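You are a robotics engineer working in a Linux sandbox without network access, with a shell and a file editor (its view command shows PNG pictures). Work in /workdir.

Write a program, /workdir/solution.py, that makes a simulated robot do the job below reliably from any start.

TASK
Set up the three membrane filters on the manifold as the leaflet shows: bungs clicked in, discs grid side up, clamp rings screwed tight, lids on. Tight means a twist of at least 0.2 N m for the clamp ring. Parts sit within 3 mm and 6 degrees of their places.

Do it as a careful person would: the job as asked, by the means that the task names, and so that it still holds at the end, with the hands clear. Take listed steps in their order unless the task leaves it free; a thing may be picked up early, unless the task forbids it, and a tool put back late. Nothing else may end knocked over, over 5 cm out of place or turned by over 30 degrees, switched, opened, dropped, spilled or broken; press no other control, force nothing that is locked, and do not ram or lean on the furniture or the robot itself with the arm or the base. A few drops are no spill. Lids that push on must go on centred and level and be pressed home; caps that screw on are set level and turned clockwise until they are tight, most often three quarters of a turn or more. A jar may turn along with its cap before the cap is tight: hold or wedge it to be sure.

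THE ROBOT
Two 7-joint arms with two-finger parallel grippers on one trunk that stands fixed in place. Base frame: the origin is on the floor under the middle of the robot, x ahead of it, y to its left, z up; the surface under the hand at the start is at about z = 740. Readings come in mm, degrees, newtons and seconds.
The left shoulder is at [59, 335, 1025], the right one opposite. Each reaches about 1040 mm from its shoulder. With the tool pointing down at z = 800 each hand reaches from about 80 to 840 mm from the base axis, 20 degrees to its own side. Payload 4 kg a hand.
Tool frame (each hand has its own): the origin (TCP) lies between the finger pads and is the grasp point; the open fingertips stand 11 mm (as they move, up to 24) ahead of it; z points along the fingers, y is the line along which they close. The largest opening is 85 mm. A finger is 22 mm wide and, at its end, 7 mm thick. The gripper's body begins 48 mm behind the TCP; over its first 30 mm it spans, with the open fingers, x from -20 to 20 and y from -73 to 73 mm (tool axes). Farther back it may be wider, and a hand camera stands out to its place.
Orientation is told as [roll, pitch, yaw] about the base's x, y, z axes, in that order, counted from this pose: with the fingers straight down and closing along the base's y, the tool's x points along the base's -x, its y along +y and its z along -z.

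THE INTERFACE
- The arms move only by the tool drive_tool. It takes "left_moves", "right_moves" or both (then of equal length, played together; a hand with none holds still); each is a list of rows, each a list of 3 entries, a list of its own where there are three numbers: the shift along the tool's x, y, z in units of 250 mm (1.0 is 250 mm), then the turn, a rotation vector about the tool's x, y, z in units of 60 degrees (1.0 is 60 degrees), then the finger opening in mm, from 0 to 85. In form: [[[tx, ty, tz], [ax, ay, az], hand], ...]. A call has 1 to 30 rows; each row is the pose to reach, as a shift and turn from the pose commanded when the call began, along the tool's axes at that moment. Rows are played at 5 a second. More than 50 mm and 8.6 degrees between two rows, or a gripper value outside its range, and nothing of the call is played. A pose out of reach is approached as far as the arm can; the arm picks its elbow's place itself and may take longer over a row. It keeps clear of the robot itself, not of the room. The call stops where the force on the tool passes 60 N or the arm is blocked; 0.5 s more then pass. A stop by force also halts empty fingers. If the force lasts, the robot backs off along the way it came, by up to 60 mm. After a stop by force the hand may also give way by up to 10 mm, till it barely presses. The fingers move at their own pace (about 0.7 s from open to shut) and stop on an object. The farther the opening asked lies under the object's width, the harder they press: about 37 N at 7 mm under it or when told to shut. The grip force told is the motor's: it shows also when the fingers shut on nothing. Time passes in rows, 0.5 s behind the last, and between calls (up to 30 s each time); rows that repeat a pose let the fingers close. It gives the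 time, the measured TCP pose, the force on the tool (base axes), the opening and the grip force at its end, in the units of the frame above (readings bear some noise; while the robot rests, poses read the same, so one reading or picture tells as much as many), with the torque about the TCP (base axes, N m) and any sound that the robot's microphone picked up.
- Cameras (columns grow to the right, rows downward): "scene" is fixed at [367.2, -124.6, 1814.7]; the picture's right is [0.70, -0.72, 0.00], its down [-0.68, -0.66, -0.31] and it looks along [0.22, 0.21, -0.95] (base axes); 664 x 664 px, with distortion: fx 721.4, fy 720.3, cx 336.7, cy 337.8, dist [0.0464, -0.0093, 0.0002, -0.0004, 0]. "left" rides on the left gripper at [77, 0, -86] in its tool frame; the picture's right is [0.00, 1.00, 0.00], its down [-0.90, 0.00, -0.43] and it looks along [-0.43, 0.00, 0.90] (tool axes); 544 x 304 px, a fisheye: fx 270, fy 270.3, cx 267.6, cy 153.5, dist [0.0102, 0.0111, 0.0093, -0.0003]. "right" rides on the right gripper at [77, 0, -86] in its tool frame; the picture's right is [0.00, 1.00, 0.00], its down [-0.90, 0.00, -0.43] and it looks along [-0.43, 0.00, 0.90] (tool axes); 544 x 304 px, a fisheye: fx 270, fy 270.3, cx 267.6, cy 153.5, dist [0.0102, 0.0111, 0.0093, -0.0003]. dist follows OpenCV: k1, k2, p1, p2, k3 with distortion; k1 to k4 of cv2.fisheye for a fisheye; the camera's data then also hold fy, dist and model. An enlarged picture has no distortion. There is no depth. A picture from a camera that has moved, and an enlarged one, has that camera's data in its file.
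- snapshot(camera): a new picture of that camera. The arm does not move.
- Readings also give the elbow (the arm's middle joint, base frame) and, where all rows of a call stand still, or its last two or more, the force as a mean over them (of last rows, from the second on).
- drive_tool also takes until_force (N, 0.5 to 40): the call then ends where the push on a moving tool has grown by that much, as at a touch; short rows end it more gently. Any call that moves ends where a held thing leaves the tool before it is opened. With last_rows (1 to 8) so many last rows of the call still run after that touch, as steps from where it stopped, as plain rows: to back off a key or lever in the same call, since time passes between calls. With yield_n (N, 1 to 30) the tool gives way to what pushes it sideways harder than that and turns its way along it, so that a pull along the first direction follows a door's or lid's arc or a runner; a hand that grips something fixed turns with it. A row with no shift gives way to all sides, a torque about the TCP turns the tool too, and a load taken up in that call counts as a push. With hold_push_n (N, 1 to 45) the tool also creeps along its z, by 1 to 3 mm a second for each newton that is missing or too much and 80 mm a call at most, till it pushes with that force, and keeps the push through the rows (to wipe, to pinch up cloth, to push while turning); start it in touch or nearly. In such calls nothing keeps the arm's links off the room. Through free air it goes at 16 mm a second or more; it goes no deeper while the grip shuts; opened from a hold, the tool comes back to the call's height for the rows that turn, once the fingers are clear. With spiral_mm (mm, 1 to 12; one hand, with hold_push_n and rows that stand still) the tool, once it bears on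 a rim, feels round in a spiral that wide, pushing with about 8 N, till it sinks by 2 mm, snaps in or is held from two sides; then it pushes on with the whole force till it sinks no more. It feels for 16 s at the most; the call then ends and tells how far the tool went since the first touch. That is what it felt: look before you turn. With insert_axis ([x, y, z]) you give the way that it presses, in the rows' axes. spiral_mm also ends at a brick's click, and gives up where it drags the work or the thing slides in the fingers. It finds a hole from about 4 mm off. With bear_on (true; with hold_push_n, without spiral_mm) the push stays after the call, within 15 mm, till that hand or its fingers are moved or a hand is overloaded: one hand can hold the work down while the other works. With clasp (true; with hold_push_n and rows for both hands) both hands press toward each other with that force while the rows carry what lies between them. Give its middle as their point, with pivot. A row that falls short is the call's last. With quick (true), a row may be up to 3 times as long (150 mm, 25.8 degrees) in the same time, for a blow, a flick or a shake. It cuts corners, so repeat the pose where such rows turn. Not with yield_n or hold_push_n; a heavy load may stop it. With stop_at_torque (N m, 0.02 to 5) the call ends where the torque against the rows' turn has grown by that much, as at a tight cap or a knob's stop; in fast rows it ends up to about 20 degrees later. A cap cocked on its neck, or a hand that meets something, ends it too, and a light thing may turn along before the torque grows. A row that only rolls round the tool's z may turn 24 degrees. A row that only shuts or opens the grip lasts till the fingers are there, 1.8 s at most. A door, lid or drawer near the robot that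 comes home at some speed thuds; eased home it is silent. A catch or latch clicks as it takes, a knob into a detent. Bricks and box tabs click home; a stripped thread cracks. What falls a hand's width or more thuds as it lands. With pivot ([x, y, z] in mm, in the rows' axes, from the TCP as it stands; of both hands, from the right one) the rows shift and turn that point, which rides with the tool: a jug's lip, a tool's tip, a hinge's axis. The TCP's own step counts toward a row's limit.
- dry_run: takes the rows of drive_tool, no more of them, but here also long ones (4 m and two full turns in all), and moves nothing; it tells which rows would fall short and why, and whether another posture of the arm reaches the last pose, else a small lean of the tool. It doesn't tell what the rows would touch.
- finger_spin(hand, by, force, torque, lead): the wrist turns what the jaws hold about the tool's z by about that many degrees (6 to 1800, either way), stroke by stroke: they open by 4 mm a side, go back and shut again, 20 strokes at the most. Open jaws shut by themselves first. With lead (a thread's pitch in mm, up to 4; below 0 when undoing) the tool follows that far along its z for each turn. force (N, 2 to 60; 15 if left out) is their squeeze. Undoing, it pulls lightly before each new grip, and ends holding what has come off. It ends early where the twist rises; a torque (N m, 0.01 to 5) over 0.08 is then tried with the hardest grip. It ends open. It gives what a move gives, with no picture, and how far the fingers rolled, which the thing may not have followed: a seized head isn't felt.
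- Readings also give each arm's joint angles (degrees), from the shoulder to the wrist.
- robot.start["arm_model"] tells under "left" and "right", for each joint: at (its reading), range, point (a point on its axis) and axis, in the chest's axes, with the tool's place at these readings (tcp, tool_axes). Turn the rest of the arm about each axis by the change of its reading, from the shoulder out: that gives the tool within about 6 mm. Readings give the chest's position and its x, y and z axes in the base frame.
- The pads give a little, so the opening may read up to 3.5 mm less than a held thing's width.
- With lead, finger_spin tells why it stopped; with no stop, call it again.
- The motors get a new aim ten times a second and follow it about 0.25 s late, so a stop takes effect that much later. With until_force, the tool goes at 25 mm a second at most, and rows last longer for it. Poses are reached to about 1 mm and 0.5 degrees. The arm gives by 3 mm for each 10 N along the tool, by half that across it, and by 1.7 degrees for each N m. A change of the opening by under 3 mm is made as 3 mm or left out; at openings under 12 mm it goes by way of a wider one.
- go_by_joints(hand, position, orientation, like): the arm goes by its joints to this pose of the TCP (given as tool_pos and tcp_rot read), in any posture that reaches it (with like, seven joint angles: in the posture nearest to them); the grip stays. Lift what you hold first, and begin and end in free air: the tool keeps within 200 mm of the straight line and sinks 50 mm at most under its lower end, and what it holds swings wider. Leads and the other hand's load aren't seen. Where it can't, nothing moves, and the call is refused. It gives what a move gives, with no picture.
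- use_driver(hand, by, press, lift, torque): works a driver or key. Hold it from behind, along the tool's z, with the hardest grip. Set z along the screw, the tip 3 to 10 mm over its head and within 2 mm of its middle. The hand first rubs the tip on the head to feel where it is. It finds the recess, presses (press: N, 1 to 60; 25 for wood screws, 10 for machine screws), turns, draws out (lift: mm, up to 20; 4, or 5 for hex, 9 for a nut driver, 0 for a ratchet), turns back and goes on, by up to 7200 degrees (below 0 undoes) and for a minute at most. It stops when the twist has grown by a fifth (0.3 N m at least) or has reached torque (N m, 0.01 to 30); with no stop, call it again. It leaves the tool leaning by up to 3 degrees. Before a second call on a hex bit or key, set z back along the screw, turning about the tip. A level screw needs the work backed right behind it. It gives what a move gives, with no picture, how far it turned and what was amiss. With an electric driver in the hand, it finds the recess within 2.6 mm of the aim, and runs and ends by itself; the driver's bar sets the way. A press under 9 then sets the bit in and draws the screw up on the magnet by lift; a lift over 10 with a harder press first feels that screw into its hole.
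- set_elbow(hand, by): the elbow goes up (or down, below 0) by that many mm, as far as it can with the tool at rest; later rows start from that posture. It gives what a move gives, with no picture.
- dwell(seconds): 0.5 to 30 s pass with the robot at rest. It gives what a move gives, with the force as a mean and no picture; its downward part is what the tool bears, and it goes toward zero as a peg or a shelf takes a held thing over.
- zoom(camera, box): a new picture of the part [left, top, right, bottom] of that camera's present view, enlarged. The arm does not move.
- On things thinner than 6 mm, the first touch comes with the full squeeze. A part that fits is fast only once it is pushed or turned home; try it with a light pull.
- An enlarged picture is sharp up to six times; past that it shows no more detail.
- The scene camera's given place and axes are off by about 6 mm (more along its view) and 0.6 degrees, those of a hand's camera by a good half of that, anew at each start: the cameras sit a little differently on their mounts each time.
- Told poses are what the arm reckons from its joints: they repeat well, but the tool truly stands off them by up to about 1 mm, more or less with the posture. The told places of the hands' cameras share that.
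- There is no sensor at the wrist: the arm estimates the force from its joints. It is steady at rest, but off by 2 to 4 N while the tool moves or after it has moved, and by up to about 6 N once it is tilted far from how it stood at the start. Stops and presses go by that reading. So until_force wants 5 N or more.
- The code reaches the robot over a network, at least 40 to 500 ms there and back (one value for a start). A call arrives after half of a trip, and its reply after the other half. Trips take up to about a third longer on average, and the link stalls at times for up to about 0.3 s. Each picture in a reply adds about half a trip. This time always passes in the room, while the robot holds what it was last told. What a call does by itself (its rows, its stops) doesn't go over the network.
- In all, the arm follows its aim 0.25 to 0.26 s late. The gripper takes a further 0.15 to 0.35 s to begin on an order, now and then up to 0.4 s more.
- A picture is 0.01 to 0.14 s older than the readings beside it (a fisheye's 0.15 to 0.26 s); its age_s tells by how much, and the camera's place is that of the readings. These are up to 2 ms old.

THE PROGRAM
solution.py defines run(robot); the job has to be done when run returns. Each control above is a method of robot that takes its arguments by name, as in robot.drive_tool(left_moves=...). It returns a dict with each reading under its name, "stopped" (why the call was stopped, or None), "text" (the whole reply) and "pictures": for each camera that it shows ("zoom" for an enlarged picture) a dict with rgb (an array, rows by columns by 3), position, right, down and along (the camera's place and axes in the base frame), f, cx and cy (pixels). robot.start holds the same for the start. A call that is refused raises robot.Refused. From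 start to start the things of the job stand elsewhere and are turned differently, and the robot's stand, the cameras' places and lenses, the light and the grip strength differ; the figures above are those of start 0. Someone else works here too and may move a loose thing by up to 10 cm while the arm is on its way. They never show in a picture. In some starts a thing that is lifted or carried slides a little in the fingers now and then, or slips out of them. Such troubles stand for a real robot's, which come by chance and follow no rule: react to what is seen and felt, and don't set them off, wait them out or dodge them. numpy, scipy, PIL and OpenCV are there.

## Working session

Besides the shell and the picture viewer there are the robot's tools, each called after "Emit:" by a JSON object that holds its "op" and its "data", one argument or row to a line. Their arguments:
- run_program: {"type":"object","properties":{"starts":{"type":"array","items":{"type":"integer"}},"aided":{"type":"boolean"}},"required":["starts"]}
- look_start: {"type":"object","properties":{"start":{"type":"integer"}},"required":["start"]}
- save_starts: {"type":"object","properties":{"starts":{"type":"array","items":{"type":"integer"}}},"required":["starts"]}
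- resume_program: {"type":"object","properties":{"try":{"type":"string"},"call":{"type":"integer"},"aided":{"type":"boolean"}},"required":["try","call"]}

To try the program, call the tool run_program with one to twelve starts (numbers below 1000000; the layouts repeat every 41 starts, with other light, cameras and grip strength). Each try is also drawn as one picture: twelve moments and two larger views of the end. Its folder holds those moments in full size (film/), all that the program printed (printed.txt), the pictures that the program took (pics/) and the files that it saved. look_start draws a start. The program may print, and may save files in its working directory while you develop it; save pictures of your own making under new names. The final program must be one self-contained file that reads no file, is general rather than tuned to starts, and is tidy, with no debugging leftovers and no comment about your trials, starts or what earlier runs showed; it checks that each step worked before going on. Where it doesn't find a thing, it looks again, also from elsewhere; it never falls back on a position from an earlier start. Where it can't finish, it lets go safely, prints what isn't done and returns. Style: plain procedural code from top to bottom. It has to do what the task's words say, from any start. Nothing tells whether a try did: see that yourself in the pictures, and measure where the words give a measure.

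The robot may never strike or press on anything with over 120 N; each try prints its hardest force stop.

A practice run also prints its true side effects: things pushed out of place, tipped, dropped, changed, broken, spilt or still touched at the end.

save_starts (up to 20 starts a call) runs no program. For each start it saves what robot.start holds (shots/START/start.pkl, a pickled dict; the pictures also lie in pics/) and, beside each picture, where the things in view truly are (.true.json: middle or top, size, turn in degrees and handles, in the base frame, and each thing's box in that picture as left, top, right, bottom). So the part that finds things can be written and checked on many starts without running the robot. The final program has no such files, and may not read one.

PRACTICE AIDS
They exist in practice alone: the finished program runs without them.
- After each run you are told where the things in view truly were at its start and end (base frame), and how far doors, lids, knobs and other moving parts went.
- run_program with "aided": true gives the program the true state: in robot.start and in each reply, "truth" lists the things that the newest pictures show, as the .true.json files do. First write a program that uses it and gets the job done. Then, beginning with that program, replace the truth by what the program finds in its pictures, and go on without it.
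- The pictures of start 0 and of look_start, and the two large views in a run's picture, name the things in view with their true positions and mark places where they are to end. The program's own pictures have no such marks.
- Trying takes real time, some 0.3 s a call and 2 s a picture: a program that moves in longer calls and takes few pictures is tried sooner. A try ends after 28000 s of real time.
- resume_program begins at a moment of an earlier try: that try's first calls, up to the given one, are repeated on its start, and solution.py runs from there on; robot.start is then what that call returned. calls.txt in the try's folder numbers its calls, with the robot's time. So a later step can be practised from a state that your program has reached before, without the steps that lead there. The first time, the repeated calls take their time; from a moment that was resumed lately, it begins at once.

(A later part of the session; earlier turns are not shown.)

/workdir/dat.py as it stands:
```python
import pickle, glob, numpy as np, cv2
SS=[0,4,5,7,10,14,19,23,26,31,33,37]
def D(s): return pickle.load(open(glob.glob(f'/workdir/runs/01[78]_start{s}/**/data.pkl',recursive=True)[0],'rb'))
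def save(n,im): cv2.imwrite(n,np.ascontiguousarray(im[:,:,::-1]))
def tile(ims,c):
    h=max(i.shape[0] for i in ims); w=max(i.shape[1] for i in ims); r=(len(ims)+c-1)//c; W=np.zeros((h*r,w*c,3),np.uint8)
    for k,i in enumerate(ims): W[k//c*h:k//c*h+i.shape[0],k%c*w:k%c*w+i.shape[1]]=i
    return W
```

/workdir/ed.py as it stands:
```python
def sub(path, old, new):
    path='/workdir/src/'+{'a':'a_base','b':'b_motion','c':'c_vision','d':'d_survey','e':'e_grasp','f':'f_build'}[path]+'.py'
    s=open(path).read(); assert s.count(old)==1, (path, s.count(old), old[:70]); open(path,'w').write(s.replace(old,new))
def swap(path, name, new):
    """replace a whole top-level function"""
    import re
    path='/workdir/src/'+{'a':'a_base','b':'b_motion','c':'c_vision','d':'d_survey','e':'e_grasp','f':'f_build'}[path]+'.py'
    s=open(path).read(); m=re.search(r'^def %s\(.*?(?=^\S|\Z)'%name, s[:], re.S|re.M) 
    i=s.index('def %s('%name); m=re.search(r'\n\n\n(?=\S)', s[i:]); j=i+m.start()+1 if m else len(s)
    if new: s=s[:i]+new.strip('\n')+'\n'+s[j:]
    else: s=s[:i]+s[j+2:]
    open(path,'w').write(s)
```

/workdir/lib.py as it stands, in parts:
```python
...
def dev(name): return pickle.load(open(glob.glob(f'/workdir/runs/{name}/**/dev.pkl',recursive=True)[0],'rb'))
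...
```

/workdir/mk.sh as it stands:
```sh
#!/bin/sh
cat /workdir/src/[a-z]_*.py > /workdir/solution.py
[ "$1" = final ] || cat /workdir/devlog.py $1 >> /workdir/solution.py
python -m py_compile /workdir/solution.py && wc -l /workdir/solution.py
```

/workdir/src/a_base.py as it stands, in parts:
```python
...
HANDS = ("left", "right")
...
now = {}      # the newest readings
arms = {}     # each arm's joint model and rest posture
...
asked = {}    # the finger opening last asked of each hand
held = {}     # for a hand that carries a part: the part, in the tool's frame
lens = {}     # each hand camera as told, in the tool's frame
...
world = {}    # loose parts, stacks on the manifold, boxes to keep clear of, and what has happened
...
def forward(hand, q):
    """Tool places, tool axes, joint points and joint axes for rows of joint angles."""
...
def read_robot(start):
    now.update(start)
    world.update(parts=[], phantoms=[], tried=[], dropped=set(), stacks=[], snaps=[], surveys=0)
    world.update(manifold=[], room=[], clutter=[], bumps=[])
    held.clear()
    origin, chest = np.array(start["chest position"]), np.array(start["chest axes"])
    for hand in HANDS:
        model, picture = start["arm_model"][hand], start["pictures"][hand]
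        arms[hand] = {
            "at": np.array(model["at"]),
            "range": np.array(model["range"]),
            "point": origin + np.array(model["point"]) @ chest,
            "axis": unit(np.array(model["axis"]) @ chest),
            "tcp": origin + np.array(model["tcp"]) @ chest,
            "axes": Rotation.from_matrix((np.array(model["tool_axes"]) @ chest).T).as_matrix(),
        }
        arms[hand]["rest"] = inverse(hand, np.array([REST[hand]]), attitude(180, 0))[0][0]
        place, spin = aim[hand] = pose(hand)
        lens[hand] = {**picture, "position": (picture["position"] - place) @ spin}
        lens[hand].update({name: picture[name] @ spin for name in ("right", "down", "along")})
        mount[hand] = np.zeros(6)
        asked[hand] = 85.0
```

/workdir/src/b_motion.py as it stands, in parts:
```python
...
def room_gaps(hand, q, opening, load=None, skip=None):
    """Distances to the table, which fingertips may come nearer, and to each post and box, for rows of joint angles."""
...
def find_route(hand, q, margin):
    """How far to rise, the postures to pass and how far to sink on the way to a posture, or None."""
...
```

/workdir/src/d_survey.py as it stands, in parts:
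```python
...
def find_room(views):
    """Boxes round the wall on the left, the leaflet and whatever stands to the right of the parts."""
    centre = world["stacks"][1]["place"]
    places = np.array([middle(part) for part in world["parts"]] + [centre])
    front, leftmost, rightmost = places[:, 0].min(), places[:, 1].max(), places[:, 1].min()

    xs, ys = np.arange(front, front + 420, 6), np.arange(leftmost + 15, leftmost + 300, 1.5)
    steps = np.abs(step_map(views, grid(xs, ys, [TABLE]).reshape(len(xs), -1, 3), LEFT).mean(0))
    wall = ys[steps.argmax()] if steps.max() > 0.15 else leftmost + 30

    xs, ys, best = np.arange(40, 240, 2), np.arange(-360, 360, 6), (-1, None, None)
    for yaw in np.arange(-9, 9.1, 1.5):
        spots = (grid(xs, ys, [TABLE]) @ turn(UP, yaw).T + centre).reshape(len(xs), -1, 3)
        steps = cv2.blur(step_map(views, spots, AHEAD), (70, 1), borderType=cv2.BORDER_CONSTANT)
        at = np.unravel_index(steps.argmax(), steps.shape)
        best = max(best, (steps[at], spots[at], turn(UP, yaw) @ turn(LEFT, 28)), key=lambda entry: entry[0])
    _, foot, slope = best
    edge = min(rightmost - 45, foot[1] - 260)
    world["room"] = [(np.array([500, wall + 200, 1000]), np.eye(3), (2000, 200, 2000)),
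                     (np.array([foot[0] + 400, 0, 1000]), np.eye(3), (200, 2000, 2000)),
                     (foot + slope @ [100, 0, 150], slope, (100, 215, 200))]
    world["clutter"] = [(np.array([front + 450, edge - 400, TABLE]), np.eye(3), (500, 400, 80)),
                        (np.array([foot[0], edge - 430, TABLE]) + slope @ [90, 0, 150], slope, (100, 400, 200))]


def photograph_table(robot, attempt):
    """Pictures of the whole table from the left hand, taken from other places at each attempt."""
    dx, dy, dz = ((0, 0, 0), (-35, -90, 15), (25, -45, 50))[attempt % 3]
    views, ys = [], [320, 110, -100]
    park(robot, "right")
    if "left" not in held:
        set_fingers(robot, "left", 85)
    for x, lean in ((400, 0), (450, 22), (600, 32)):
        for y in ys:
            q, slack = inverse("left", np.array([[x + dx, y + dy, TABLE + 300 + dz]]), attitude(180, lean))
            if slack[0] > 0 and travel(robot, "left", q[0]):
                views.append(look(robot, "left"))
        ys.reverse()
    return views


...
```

View /workdir/m1.png

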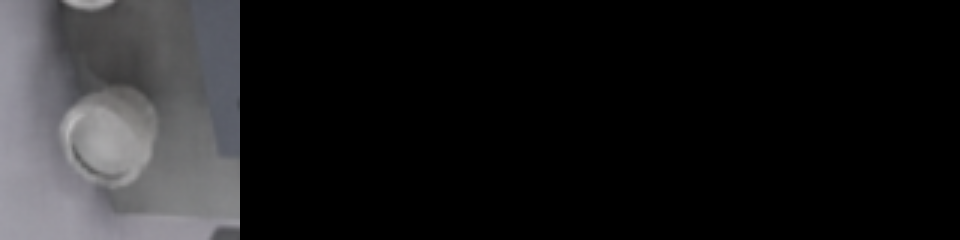

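```bash
cd /workdir; python - <<'E'
from ed import *
sub('d','''    views, ys = [], [320, 110, -100]
''','''    views, ys = [], [np.clip(world["wall"] - 190, 320, 420) - 210 * column for column in range(3)]
''')
sub('d','''    wall = ys[steps.argmax()] if''','''    wall = world["wall"] = ys[steps.argmax()] if''')
sub('a','world.update(manifold=[], room=[], clutter=[], bumps=[])','world.update(manifold=[], room=[], clutter=[], bumps=[], wall=0.0)')
E
./mk.sh; grep -n "wall\|photograph\|survey" fake.py | head; python fake.py 10 33 2>&1 | tail -3; python - <<'E'
from lib import *
d=dev('029_start152'); world.update(d['world']); world['stacks']=[dict(s,has=['socket']) for s in world['stacks']]; arms.update(d['arms']); lens.update(d['lens']); asked.update(left=85,right=85); held.clear()
now.update({h+'_joint angles':arms[h]['rest'] for h in HANDS}); world['wall']=608.
def travel(robot,hand,q):
    r=find_route(hand,q,30); now[hand+'_joint angles']=q
    print(forward(hand,q[None])[0][0].round(),bool(r) and (r[0],len(r[1]),r[2]),'gap',room_gaps(hand,q[None],85)[0,1:].min().round(),end='; '); return True
look=lambda *a:0
for a in range(3): print('\n',len(photograph_table(None,a)))
E
```

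```text
1636 /workdir/solution.py
28:G['survey']=lambda r:LOG.append('SURVEY')
10 b:L0 b:L0 b:L-14 h:L0 h:L-14 h:L-14 d:L0 d:L0 d:L-14 f:L0 f:L0 f:R0 r:L0 screw=1 r:L0 screw=1 r:R0 screw=1 l:L0 l:L0 l:R0 [] legs 108 t 745 cpu 8 []
33 b:L12 b:L12 b:L-28 h:L24 h:L12 h:L24 d:L12 d:L12 d:L24 f:L24 f:L12 f:R24 r:L12 screw=1 r:L12 screw=1 r:R24 screw=1 l:L12 l:L12 l:L-28 [] legs 111 t 770 cpu 9 []Traceback (most recent call last):
  File "/workdir/src/b_motion.py", line 164, in swing_to
    now.update(robot.go_by_joints(hand=hand, position=places[-1].tolist(), orientation=angles.tolist(),
               ^^^^^^^^^^^^^^^^^^
AttributeError: 'NoneType' object has no attribute 'go_by_joints'

During handling of the above exception, another exception occurred:

Traceback (most recent call last):
  File "<stdin>", line 8, in <module>
  File "/workdir/src/d_survey.py", line 158, in photograph_table
    if slack[0] > 0 and travel(robot, "left", q[0]):
                        ~~~~~~^^^^^^^^^^^^^^^^^^^^^
  File "/workdir/src/b_motion.py", line 234, in travel
    if not all(swing_to(robot, hand, posture) for posture in postures):
           ~~~^^^^^^^^^^^^^^^^^^^^^^^^^^^^^^^^^^^^^^^^^^^^^^^^^^^^^^^^
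  File "/workdir/src/b_motion.py", line 234, in <genexpr>
    if not all(swing_to(robot, hand, posture) for posture in postures):
               ~~~~~~~~^^^^^^^^^^^^^^^^^^^^^^
  File "/workdir/src/b_motion.py", line 166, in swing_to
    except robot.Refused:
           ^^^^^^^^^^^^^
AttributeError: 'NoneType' object has no attribute 'Refused'
```

```bash
cd /workdir; python - <<'E'
exec(open('lib.py').read())
d=dev('029_start152'); world.update(d['world']); world['stacks']=[dict(s,has=['socket']) for s in world['stacks']]; arms.update(d['arms']); lens.update(d['lens']); asked.update(left=85,right=85); held.clear()
now.update({h+'_joint angles':arms[h]['rest'] for h in HANDS}); world['wall']=608.
def travel(robot,hand,q):
    r=find_route(hand,q,30); now[hand+'_joint angles']=q
    print(forward(hand,q[None])[0][0].round(),bool(r) and (int(r[0]),len(r[1]),int(r[2])),int(room_gaps(hand,q[None],85)[0,1:].min()),end='; '); return True
look=lambda *a:0
for a in range(3): print('\n',len(photograph_table(None,a)))
E
```

```text
[ 400.  418. 1040.] (0, 1, 0) 117; [ 400.  208. 1040.] (0, 1, 0) 139; [ 400.   -2. 1040.] (0, 1, 0) 127; [ 450.   -2. 1040.] (0, 1, 0) 131; [ 450.  208. 1040.] (0, 1, 0) 142; [ 450.  418. 1040.] (0, 1, 0) 117; [ 600.  418. 1040.] (0, 1, 0) 117; [ 600.  208. 1040.] (0, 1, 0) 134; [ 600.   -2. 1040.] (0, 1, 0) 124; 
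 9
[ 365.  328. 1055.] (0, 1, 0) 142; [ 365.  118. 1055.] (0, 1, 0) 139; [ 365.  -92. 1055.] (0, 1, 0) 124; [ 415.  -92. 1055.] (0, 1, 0) 126; [ 415.  118. 1055.] (0, 1, 0) 142; [ 415.  328. 1055.] (0, 1, 0) 139; [ 565.  328. 1055.] (0, 1, 0) 140; [ 565.  118. 1055.] (0, 1, 0) 134; [ 565.  -92. 1055.] (0, 1, 0) 122; 
 9
[ 425.  373. 1090.] (0, 1, 0) 140; [ 425.  163. 1090.] (0, 1, 0) 136; [ 425.  -47. 1090.] (0, 1, 0) 123; [ 475.  -47. 1090.] (0, 1, 0) 127; [ 475.  163. 1090.] (0, 1, 0) 141; [ 475.  373. 1090.] (0, 1, 0) 142; [ 625.  373. 1090.] (0, 1, 0) 135; [ 625.  163. 1090.] (0, 1, 0) 131; [ 625.  -47. 1090.] (0, 1, 0) 122; 
 9
```

```bash
cd /workdir && ls && wc -l src/*.py && awk 'length>120' src/*.py | head && cat mk.sh && ls runs | tail -15
```

```text
__pycache__
dat.py
devlog.py
ed.py
exp.py
expbase.py
fake.py
geo.py
lg.sh
lib.py
lib0.py
m1.png
m2.png
m3.png
mk.sh
mont.py
mounts.pkl
obs.pkl
odd.sh
ov.sh
pics
pk.pkl
runs
shots
solution.py
src
src_018
src_021
src_023
src_026
start0
t1.py
t10.py
t11.py
t12.py
t13.py
t14.py
t2.py
t3.py
t4.py
t5.py
t6.py
t7.py
t8.py
t9.py
truth.py
  230 src/a_base.py
  254 src/b_motion.py
  233 src/c_vision.py
  242 src/d_survey.py
  258 src/e_grasp.py
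  358 src/f_build.py
 1575 total
#!/bin/sh
cat /workdir/src/[a-z]_*.py > /workdir/solution.py
[ "$1" = final ] || cat /workdir/devlog.py $1 >> /workdir/solution.py
python -m py_compile /workdir/solution.py && wc -l /workdir/solution.py
028_start24
028_start26
028_start7
029_start142
029_start143
029_start144
029_start145
029_start146
029_start147
029_start148
029_start150
029_start151
029_start152
029_start153
029_start154
```

```bash
cd /workdir && ./mk.sh && cat src/a_base.py src/b_motion.py
```

```text
1636 /workdir/solution.py
"""Sets up three membrane filters on a vacuum manifold.

The hand cameras survey the table and calibrate themselves on a clamp ring. Every part is a solid
of revolution, so one edge model serves to find it on the table, to measure how it sits in the
fingers and to check it on the manifold. Lengths are in mm, angles in degrees, forces in N.
"""
from itertools import product

import cv2
import numpy as np
from scipy.optimize import least_squares
from scipy.spatial.transform import Rotation

HANDS = ("left", "right")
AHEAD, LEFT, UP = np.eye(3)
FINGERS_DOWN = np.diag([-1.0, 1.0, -1.0])
TABLE = 740.0
REST = {"left": (335, 310, 1235), "right": (340, -430, 1120)}

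# The parts in the leaflet's order, and the height of each one's underside once it is in place.
ORDER = ("socket", "bung", "holder", "disc", "funnel", "ring", "lid")
SEAT = dict(zip(ORDER, TABLE + np.array([48, 54, 56, 110, 114, 110, 171])))
SOCKET_PITCH = 95.0
DISC_BAR = 15.0

# Each part as tubes (inner radius, outer radius, from height, to height) and rims (radius, height).
TUBES = {
    "socket": [(14.15, 17.45, 4, 18.8), (15.4, 17.45, 18.8, 20)],
    "bung": [(4.75, 13.8, 0.7, 14.6), (4.75, 17.5, 14.6, 24.8), (6.2, 17.5, 24.8, 26)],
    "holder": [(0, 4.5, 0, 24), (0, 20, 24, 45), (0, 24.95, 45, 54), (19.45, 24.95, 54, 57), (20.4, 24.95, 57, 58)],
    "disc": [(0, 18.95, 1, 6)],
    "funnel": [(19.65, 24.45, 0.5, 5), (19.65, 21.95, 5, 64)],
    "ring": [(25.4, 29.5, 1, 18), (22.6, 29.5, 18, 20)],
    "lid": [(0, 18.5, 0, 7), (0, 23, 7, 10), (0, 22, 10, 11), (0, 7, 11, 25.5), (0, 5.5, 25.5, 27)],
}
RIMS = {
    "socket": [(17.45, 20), (15.4, 20), (14.15, 18.8)],
    "bung": [(17.5, 26), (6.2, 26), (4.75, 24.8), (17.5, 14.6), (13.8, 0.7), (4.75, 0.7)],
    "holder": [(24.95, 58), (20.4, 58), (19.45, 57), (24.95, 45), (20, 24), (4.5, 0)],
    "disc": [(18.2, 6), (18.95, 6), (18.95, 1)],
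    "funnel": [(21.95, 64), (19.65, 64), (24.45, 0.5)],
    "ring": [(29.5, 20), (22.6, 20), (29.5, 1), (25.4, 1)],
    "lid": [(23, 10), (22, 11), (23, 7), (5.5, 27), (7, 25.5), (18.5, 0)],
}
HEIGHT = {kind: tubes[-1][3] for kind, tubes in TUBES.items()}
RADIUS = {kind: max(tube[1] for tube in tubes) for kind, tubes in TUBES.items()}

# How far above level a part's axis points in the ways it can lie when it is not upright.
FALLEN = {"bung": (-90, 0, 15), "holder": (13,), "disc": (), "funnel": (-90, -2), "ring": (-90, 0), "lid": (-90, -46)}

# Grips from a part's top and from its underside: width, opening to ask, height of the fingertips.
GRIP = {
    "bung": ((34, 30, 16.5), (27, 23, 11)),
    "holder": ((49.6, 46, 43), (39.6, 36, 37)),
    "disc": ((38, 35.5, 0.4), (38, 35.5, 5.2)),
    "funnel": ((43.5, 39.5, 40), (48.5, 45, 10)),
    "ring": ((58.4, 54, 10.5), (58.4, 54, 9)),
    "lid": ((14, 12, 12.5), (37, 34, 6)),
}

now = {}      # the newest readings
arms = {}     # each arm's joint model and rest posture
aim = {}      # the pose last commanded of each hand
asked = {}    # the finger opening last asked of each hand
held = {}     # for a hand that carries a part: the part, in the tool's frame
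lens = {}     # each hand camera as told, in the tool's frame
mount = {}    # each hand camera's error: shift and turn in its own axes
world = {}    # loose parts, stacks on the manifold, boxes to keep clear of, and what has happened


# ---------------------------------------------------------------- geometry and kinematics

def unit(v):
    return v / (np.linalg.norm(v, axis=-1, keepdims=True) + 1e-12)


def angle(a, b):
    return float(np.degrees(np.arccos(np.clip(a @ b, -1, 1))))


def apart(a, b):
    """Distance as seen from above."""
    return float(np.hypot(a[0] - b[0], a[1] - b[1]))


def turn(axis, degrees):
    return Rotation.from_rotvec(np.multiply.outer(np.radians(degrees), axis)).as_matrix()


def towards(a, b):
    """The smallest turn that takes direction a to direction b."""
    return turn(unit(np.cross(a, b)), angle(a, b))


def frame(axis):
    """Axes whose z is this axis and whose y is level."""
    side = LEFT if abs(axis[2]) > 0.99 else np.cross(UP, axis)
    front = unit(np.cross(side, axis))
    return np.column_stack([front, np.cross(axis, front), axis])


def attitude(yaw, lean):
    """Tool axes with the fingers down, leaning about the line along which they close."""
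    return turn(UP, yaw) @ FINGERS_DOWN @ turn(LEFT, lean)


def grid(xs, ys, zs=(0,)):
    return np.stack(np.meshgrid(xs, ys, zs, indexing="ij"), -1).reshape(-1, 3).astype(float)


def make_part(kind, base, axis=UP):
    """A part by the middle of its underside and the direction to its top."""
    return {"kind": kind, "base": np.array(base, float), "axis": np.array(axis, float)}


def moved(part, place, spin):
    return make_part(part["kind"], place + spin @ part["base"], spin @ part["axis"])


def relative(part, place, spin):
    return make_part(part["kind"], (part["base"] - place) @ spin, part["axis"] @ spin)


def middle(part):
    return part["base"] + part["axis"] * HEIGHT[part["kind"]] / 2


def times_listed(part, others):
    """How many of the others are of this part's kind and at its spot."""
    return sum(p["kind"] == part["kind"] and apart(middle(p), middle(part)) < 12 for p in others)


def seated(kind, stack):
    return make_part(kind, stack["place"] + SEAT[kind] * UP)


def skin(part):
    """Points on the part's outer edges."""
    a = np.radians(np.arange(0, 360, 45))
    rings = [np.c_[r * np.cos(a), r * np.sin(a), 0 * a + z] for _, r, *ends in TUBES[part["kind"]] for z in ends]
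    return part["base"] + np.vstack(rings + [np.zeros(3)]) @ frame(part["axis"]).T


def pose(hand):
    spin = Rotation.from_euler("xyz", now[hand + "_tcp_rot"], degrees=True)
    return np.array(now[hand + "_tool_pos"], float), spin.as_matrix() @ FINGERS_DOWN


def joints(hand):
    return np.array(now[hand + "_joint angles"], float)


def other(hand):
    return HANDS[1 - HANDS.index(hand)]


def forward(hand, q):
    """Tool places, tool axes, joint points and joint axes for rows of joint angles."""
    arm = arms[hand]
    spin, shift = np.tile(np.eye(3), (len(q), 1, 1)), np.zeros((len(q), 3))
    points, axes = [], []
    for point, axis, change in zip(arm["point"], arm["axis"], (q - arm["at"]).T):
        points.append(spin @ point + shift)
        axes.append(spin @ axis)
        spin = spin @ turn(axis, change)
        shift = points[-1] - spin @ point
    return spin @ arm["tcp"] + shift, spin @ arm["axes"], np.stack(points, 1), np.stack(axes, 1)


def inverse(hand, places, spins, near=None):
    """Elbow-up joint angles for tool poses, and the degrees left to the nearest limit."""
    arm = arms[hand]
    shoulder, elbow, wrist = arm["point"][[1, 3, 5]]
    upper, fore = np.linalg.norm(elbow - shoulder), np.linalg.norm(wrist - elbow)
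    goal = places - np.linalg.norm(arm["tcp"] - wrist) * spins[..., 2]
    span = goal - [*arm["point"][0, :2], shoulder[2]]
    reach = np.clip(np.linalg.norm(span, axis=1), 200, upper + fore - 2)
    q = np.zeros((len(goal), 7))
    q[:, 0] = np.arctan2(span[:, 1], span[:, 0]) * arm["axis"][0, 2]
    q[:, 1] = np.arccos(unit(span)[:, 2]) - np.arccos((reach**2 + upper**2 - fore**2) / (2 * upper * reach))
    q[:, 3] = np.arccos((reach**2 - upper**2 - fore**2) / (2 * upper * fore))
    q = np.degrees(q)
    if near is not None:
        q[:, 2] = near[..., 2]
    for _ in range(7):
        _, _, points, axes = forward(hand, q)
        lever = np.cross(axes[:, [0, 1, 3]], points[:, [5]] - points[:, [0, 1, 3]])
        step = np.linalg.solve(lever @ lever.transpose(0, 2, 1) + 4 * np.eye(3),
                               lever @ (goal - points[:, 5])[:, :, None])
        q[:, [0, 1, 3]] += np.clip(np.degrees(step[:, :, 0]), -25, 25)
    _, straight, points, axes = forward(hand, q)
    basis = np.stack([np.cross(axes[:, 5], axes[:, 4]), axes[:, 5], axes[:, 4]], 2)
    m = basis.transpose(0, 2, 1) @ spins @ straight.transpose(0, 2, 1) @ basis
    q[:, 4] = np.degrees(np.arctan2(m[:, 1, 2], m[:, 0, 2]))
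    q[:, 5] = np.degrees(np.arccos(np.clip(m[:, 2, 2], -1, 1)))
    q[:, 6] = np.degrees(np.arctan2(m[:, 2, 1], -m[:, 2, 0]))
    mirror = (q * [1, 1, 1, 1, 1, -1, 1] + [180, 180, 180, 180, 360, 180, 360]) % 360 - 180
    if near is None:
        swap = np.abs(q[:, 4]) > 100
    else:
        swap = np.abs(mirror - near)[:, 4:6].sum(1) < np.abs(q - near)[:, 4:6].sum(1)
    q = np.where(swap[:, None], mirror, q)
    slack = np.minimum(q - arm["range"][:, 0], arm["range"][:, 1] - q).min(1)
    slack = np.minimum(slack, np.minimum(q[:, 3] - 18, np.abs(q[:, 5]) - 8))
    slack[np.linalg.norm(goal - points[:, 5], axis=1) > 1] = -99
    return q, slack


def read_robot(start):
    now.update(start)
    world.update(parts=[], phantoms=[], tried=[], dropped=set(), stacks=[], snaps=[], surveys=0)
    world.update(manifold=[], room=[], clutter=[], bumps=[], wall=0.0)
    held.clear()
    origin, chest = np.array(start["chest position"]), np.array(start["chest axes"])
    for hand in HANDS:
        model, picture = start["arm_model"][hand], start["pictures"][hand]
        arms[hand] = {
            "at": np.array(model["at"]),
            "range": np.array(model["range"]),
            "point": origin + np.array(model["point"]) @ chest,
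            "axis": unit(np.array(model["axis"]) @ chest),
            "tcp": origin + np.array(model["tcp"]) @ chest,
            "axes": Rotation.from_matrix((np.array(model["tool_axes"]) @ chest).T).as_matrix(),
        }
        arms[hand]["rest"] = inverse(hand, np.array([REST[hand]]), attitude(180, 0))[0][0]
        place, spin = aim[hand] = pose(hand)
        lens[hand] = {**picture, "position": (picture["position"] - place) @ spin}
        lens[hand].update({name: picture[name] @ spin for name in ("right", "down", "along")})
        mount[hand] = np.zeros(6)
        asked[hand] = 85.0


# ---------------------------------------------------------------- clearance and motion

TOUCHED = "changed by as much as was asked"


def fingertip(opening):
    """How far the fingertips stand ahead of the TCP."""
    return np.sqrt(57.15**2 - (opening / 2 - 5.5)**2) - 32.6


def hull(opening):
    """The gripper with its camera as balls (x, y, z, radius) in the tool's frame."""
    gap, tip = opening / 2, fingertip(opening)
    balls = [(0, 0, -88, 30), (0, 0, -115, 38), (0, 0, -150, 44), (0, 0, -190, 44), (0, 0, -230, 44),
             (0, 0, -270, 46), (83, 0, -94, 22), (83, 0, -110, 22), (55, 0, -120, 16), (58, 0, -155, 20),
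             (-39, 0, -95, 19), (-39, 0, -112, 19)]
    finger = ((3.5, 3.5, 3.5), (4.5, 12, 4), (6, 22, 5), (9, 33, 6), (17, 43, 7), (24, 51, 7))
    for s in (-1, 1):
        balls += [(55, 30 * s, -155, 21), (0, 28 * s, -85, 22), (0, 60 * s, -84, 10),
                  (0, s * (gap / 2 + 42), tip / 2 - 68, 9)]
        for x in (-1, 1):
            balls += [(7.5 * x, s * (gap + y), tip - z, r) for y, z, r in finger]
            balls += [(13 * x, s * (gap + 7.5), tip - 44.5, 6.5), (13 * x, s * (gap / 2 + 10), tip / 2 - 61, 6.5)]
    return np.array(balls, float)


def bulk(hand, q, opening, load=None):
    """Centres and radii of balls that cover the arm and its load, for rows of joint angles."""
    places, spins, points, _ = forward(hand, q)
    balls = hull(opening)
    if load:
        balls = np.vstack([balls, np.insert(skin(load), 3, 2.0, axis=1)])
    share = np.linspace(0, 1, 6)[:, None]
    centres = [places[:, None] + balls[:, :3] @ spins.transpose(0, 2, 1),
               points[:, [5]] * (1 - share) + points[:, [3]] * share,
               points[:, [3]] * (1 - share[1:3]) + points[:, [1]] * share[1:3]]
    return np.concatenate(centres, 1), np.r_[balls[:, 3], 56, 46, 46, 46, 50, 64, 52, 50]


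def posts(skip):
    """Upright cylinders (place, radius, top) round all that stands about, except at skip."""
    found = [(arms[hand]["point"][0], 55, arms[hand]["point"][1, 2] + 60) for hand in HANDS]
    for part in world["parts"]:
        points = skin(part)
        radius = np.linalg.norm((points - middle(part))[:, :2], axis=1).max()
        found.append((middle(part), radius, points[:, 2].max()))
    for stack in world["stacks"]:
        found += [(stack["place"], RADIUS[kind], SEAT[kind] + HEIGHT[kind]) for kind in stack["has"]]
    return [post for post in found if skip is None or apart(post[0], skip) > 15]


def room_gaps(hand, q, opening, load=None, skip=None):
    """Distances to the table, which fingertips may come nearer, and to each post and box, for rows of joint angles."""
    centres, radii = bulk(hand, q, opening, load)
    gaps = [centres[..., 2] - TABLE + 14 * (radii < 5)]
    for place, radius, top in posts(skip):
        side, over = np.linalg.norm(centres[..., :2] - place[:2], axis=2) - radius, centres[..., 2] - top
        gaps.append(np.where((side > 0) & (over > 0), np.hypot(side, over), np.maximum(side, over)))
    for centre, axes, half in world["manifold"] + world["room"] + world["clutter"] + world["bumps"]:
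        out = np.abs((centres - centre) @ axes) - half
        gaps.append(np.linalg.norm(np.maximum(out, 0), axis=2) + np.minimum(out.max(2), 0))
    return (np.array(gaps) - radii).min(2).T


def arm_gap(hand, q, opening, their_q, their_opening):
    """Distance to the other arm, which has one posture for all rows or one for each."""
    mine, radii = bulk(hand, q, opening)
    theirs, sizes = bulk(other(hand), np.atleast_2d(their_q), their_opening)
    square = (mine**2).sum(2)[:, :, None] + (theirs**2).sum(2)[:, None] - 2 * mine @ theirs.transpose(0, 2, 1)
    return (np.sqrt(np.abs(square)) - radii[:, None] - sizes).min((1, 2))


def crowding(gap):
    return np.where(gap > -6, np.maximum(16 - gap, 0)**2 / 16 + 5 * np.maximum(3 - gap, 0), np.inf)


def rate(hand, stations, spins, opening, load=None, skip=None):
    """Postures at the first station, and a cost, for candidates that each pass all stations in one attitude."""
    first, cost = inverse(hand, stations[0], spins)[0], np.zeros(len(spins))
    for places in stations:
        load = load if places is stations[0] else None
        q, slack = inverse(hand, places, spins, first)
        fine = np.isfinite(cost) & (slack > 3) & (np.abs(q - first).max(1) < 50)
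        cost[~fine] = np.inf
        if fine.any():
            gap = np.minimum(room_gaps(hand, q[fine], opening, load, skip).min(1),
                             arm_gap(hand, q[fine], opening, arms[other(hand)]["rest"], 85) - 25)
            cost[fine] = np.maximum(cost[fine], crowding(gap) + np.maximum(22 - slack[fine], 0) / 4)
    return first, cost + np.abs(first[:, 6]) / 120 + np.abs(first[:, 4]) / 60


def follow(robot, hand, poses, **options):
    """Plays tool poses as rows and keeps track of the commanded pose; gives the reason if the call was stopped."""
    here, facing = aim[hand]
    rows = [[((place - here) @ facing / 250).tolist(),
             (Rotation.from_matrix(facing.T @ spin).as_rotvec(degrees=True) / 60).tolist(), float(asked[hand])]
            for place, spin in poses]
    now.update(robot.drive_tool(**{hand + "_moves": rows}, **options))
    if "snap" in now["text"].partition("heard:")[2].partition("\n")[0]:
        world["snaps"].append(pose(hand)[0])
    place, spin = aim[hand] = poses[-1]
    if TOUCHED in (now["stopped"] or ""):
        way = unit(place - here)
        aim[hand] = here + way * ((pose(hand)[0] - here) @ way), spin
    elif now["stopped"] or "out of reach" in now["text"]:
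        aim[hand] = pose(hand)
    return now["stopped"]


def glide(robot, hand, place=None, spin=None, step=40.0, **options):
    """Moves in a straight line; gives the reason if the move was stopped."""
    here, facing = aim[hand]
    shift = np.zeros(3) if place is None else place - here
    swing = np.zeros(3) if spin is None else Rotation.from_matrix(spin @ facing.T).as_rotvec(degrees=True)
    count = int(min(max(np.linalg.norm(shift) / step, np.linalg.norm(swing) / 8), 28)) + 1
    shares = np.arange(1, count + 1) / count
    return follow(robot, hand, [(here + s * shift, turn(swing, s) @ facing) for s in shares], **options)


def move_by(robot, hand, shift, step=40.0):
    return glide(robot, hand, aim[hand][0] + shift, step=step)


def settle(robot, hand, place, spin):
    """Moves to a pose in free air; gives whether the readings agree with it."""
    for _ in range(3):
        if glide(robot, hand, place, spin, step=25):
            return False
        reached, turned = pose(hand)
        off = np.abs(reached - place) > 1.3
        askew = Rotation.from_matrix(spin.T @ turned).magnitude() > np.radians(2)
        if not (off.any() or askew):
            return True
        aim[hand] = np.where(off, reached, place), turned if askew else spin
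    return False


def feel_along(robot, hand, goal, way, stages, force):
    """Nears the goal along a line, stage by stage, until something firm is in the way; gives how far it still is."""
    touches = [np.inf]
    for left in stages:
        while glide(robot, hand, goal - left * way, step=5, until_force=force):
            touches.append((goal - pose(hand)[0]) @ way)
            if TOUCHED not in now["stopped"] or touches[-2] - touches[-1] < 1 or len(touches) > 3:
                return touches[-1]
    return (goal - pose(hand)[0]) @ way


def set_fingers(robot, hand, opening):
    if opening != asked[hand]:
        asked[hand] = opening
        glide(robot, hand)


def swing_to(robot, hand, q, halvings=4):
    """Goes to a posture by the joints, in legs short enough to be nearly straight; gives whether it got there."""
    path = np.linspace(joints(hand), q, 5)
    places, spins, _, _ = forward(hand, path)
    if not halvings or np.linalg.norm(places - np.linspace(places[0], places[-1], 5), axis=1).max() < 35:
        angles = Rotation.from_matrix(spins[-1] @ FINGERS_DOWN).as_euler("xyz", degrees=True)
        try:
            now.update(robot.go_by_joints(hand=hand, position=places[-1].tolist(), orientation=angles.tolist(),
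                                          like=q.tolist()))
        except robot.Refused:
            pass
        else:
            arrived = not now["stopped"] and np.linalg.norm(pose(hand)[0] - places[-1]) < 4
            aim[hand] = (places[-1], spins[-1]) if arrived else pose(hand)
            return arrived
    return halvings > 0 and all(swing_to(robot, hand, leg, halvings - 1) for leg in path[[2, 4]])


def free_space(hand, path):
    """For each posture, the room above where a loose part could be, to each thing and to the other arm."""
    gaps = room_gaps(hand, path, asked[hand], held.get(hand))
    gaps[:, 0] -= 66
    return np.c_[gaps, arm_gap(hand, path, asked[hand], joints(other(hand)), asked[other(hand)]) - 15]


def path_is_clear(hand, first, last, margin):
    """Whether the way by the joints keeps this margin from each thing, or gains it away from its ends."""
    path = np.linspace(first, last, int(np.abs(last - first).max() / 4) + 6)
    gaps, places = free_space(hand, path), forward(hand, path)[0]
    near_ends = [gaps[i] + np.linalg.norm(places - places[i], axis=1)[:, None] * margin / 180 - 2.5 for i in (0, -1)]
    return (gaps >= np.minimum(margin, np.minimum(*near_ends))).all()


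def raised(hand, q):
    """The posture and those straight above it that are no more cramped, each with its lift; low ones are left out."""
    lifts = np.array([0, 35, 70, 110, 160, 230])
    places, spins, _, _ = forward(hand, q[None])
    postures, slack = inverse(hand, places + lifts[:, None] * UP, spins[0], q)
    postures[0], slack[0] = q, 1
    gaps = free_space(hand, postures)
    fine = np.cumprod((slack > 0) & (gaps > np.minimum(gaps[0] - 2, 8)).all(1)) > 0
    high = fine & (gaps[:, 0] >= min(gaps[fine, 0].max(), 0))
    return list(zip(lifts[high], postures[high]))


def find_route(hand, q, margin):
    """How far to rise, the postures to pass and how far to sink on the way to a posture, or None."""
    here = joints(hand)
    starts, ends = raised(hand, here), raised(hand, q)
    for (up, first), (down, last) in sorted(product(starts, ends), key=lambda pair: pair[0][0] + pair[1][0]):
        if path_is_clear(hand, first, last, margin):
            return up, [last], down

    def length(*postures):
        return np.linalg.norm(np.diff([here, *postures, q], axis=0) * [1, 1, 1, 1, 0.4, 0.6, 0.2], axis=1).sum()

    scatter = np.random.default_rng(0).normal(size=(80, 7)) * [25, 20, 0, 20, 15, 20, 20]
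    vias = np.vstack([centre + scatter for centre in (arms[hand]["rest"], starts[-1][1], ends[-1][1], (here + q) / 2)])
    vias = np.clip(vias, *(arms[hand]["range"] + [12, -12]).T)
    vias = sorted(vias[free_space(hand, vias).min(1) > margin], key=length)[:60]
    (up, first), (down, last) = starts[-1], ends[-1]
    outward = [via for via in vias if path_is_clear(hand, first, via, margin)]
    inward = [via for via in vias if path_is_clear(hand, via, last, margin)]
    for a, b in sorted(product(outward, inward), key=lambda pair: length(*pair))[:100]:
        if path_is_clear(hand, a, b, margin):
            return up, [a, last] if a is b else [a, b, last], down
    return None


def travel(robot, hand, q):
    """Takes the arm to a posture, as low and as directly as is safe; gives whether it got there."""
    route = find_route(hand, q, 30) or find_route(hand, q, 12)
    if not route:
        return False
    up, postures, down = route
    if up and move_by(robot, hand, up * UP):
        return False
    if not all(swing_to(robot, hand, posture) for posture in postures):
        return False
    return not (down and move_by(robot, hand, -down * UP))


def step_aside(robot, hand):
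    """Moves the hand up and a little to the side that has most room, for another view."""
    place, spin = aim[hand]
    places = place + 25 * UP + 20 * turn(UP, np.arange(0, 360, 45)) @ AHEAD
    q, slack = inverse(hand, places, spin, joints(hand))
    room = room_gaps(hand, q, asked[hand])[:, 1:].min(1)
    glide(robot, hand, places[np.argmax(room + 3 * np.minimum(slack, 0))])


def park(robot, hand):
    return np.abs(joints(hand) - arms[hand]["rest"]).max() < 5 or travel(robot, hand, arms[hand]["rest"])


def park_both(robot, first):
    for hand in (first, other(first), first):
        park(robot, hand)
```

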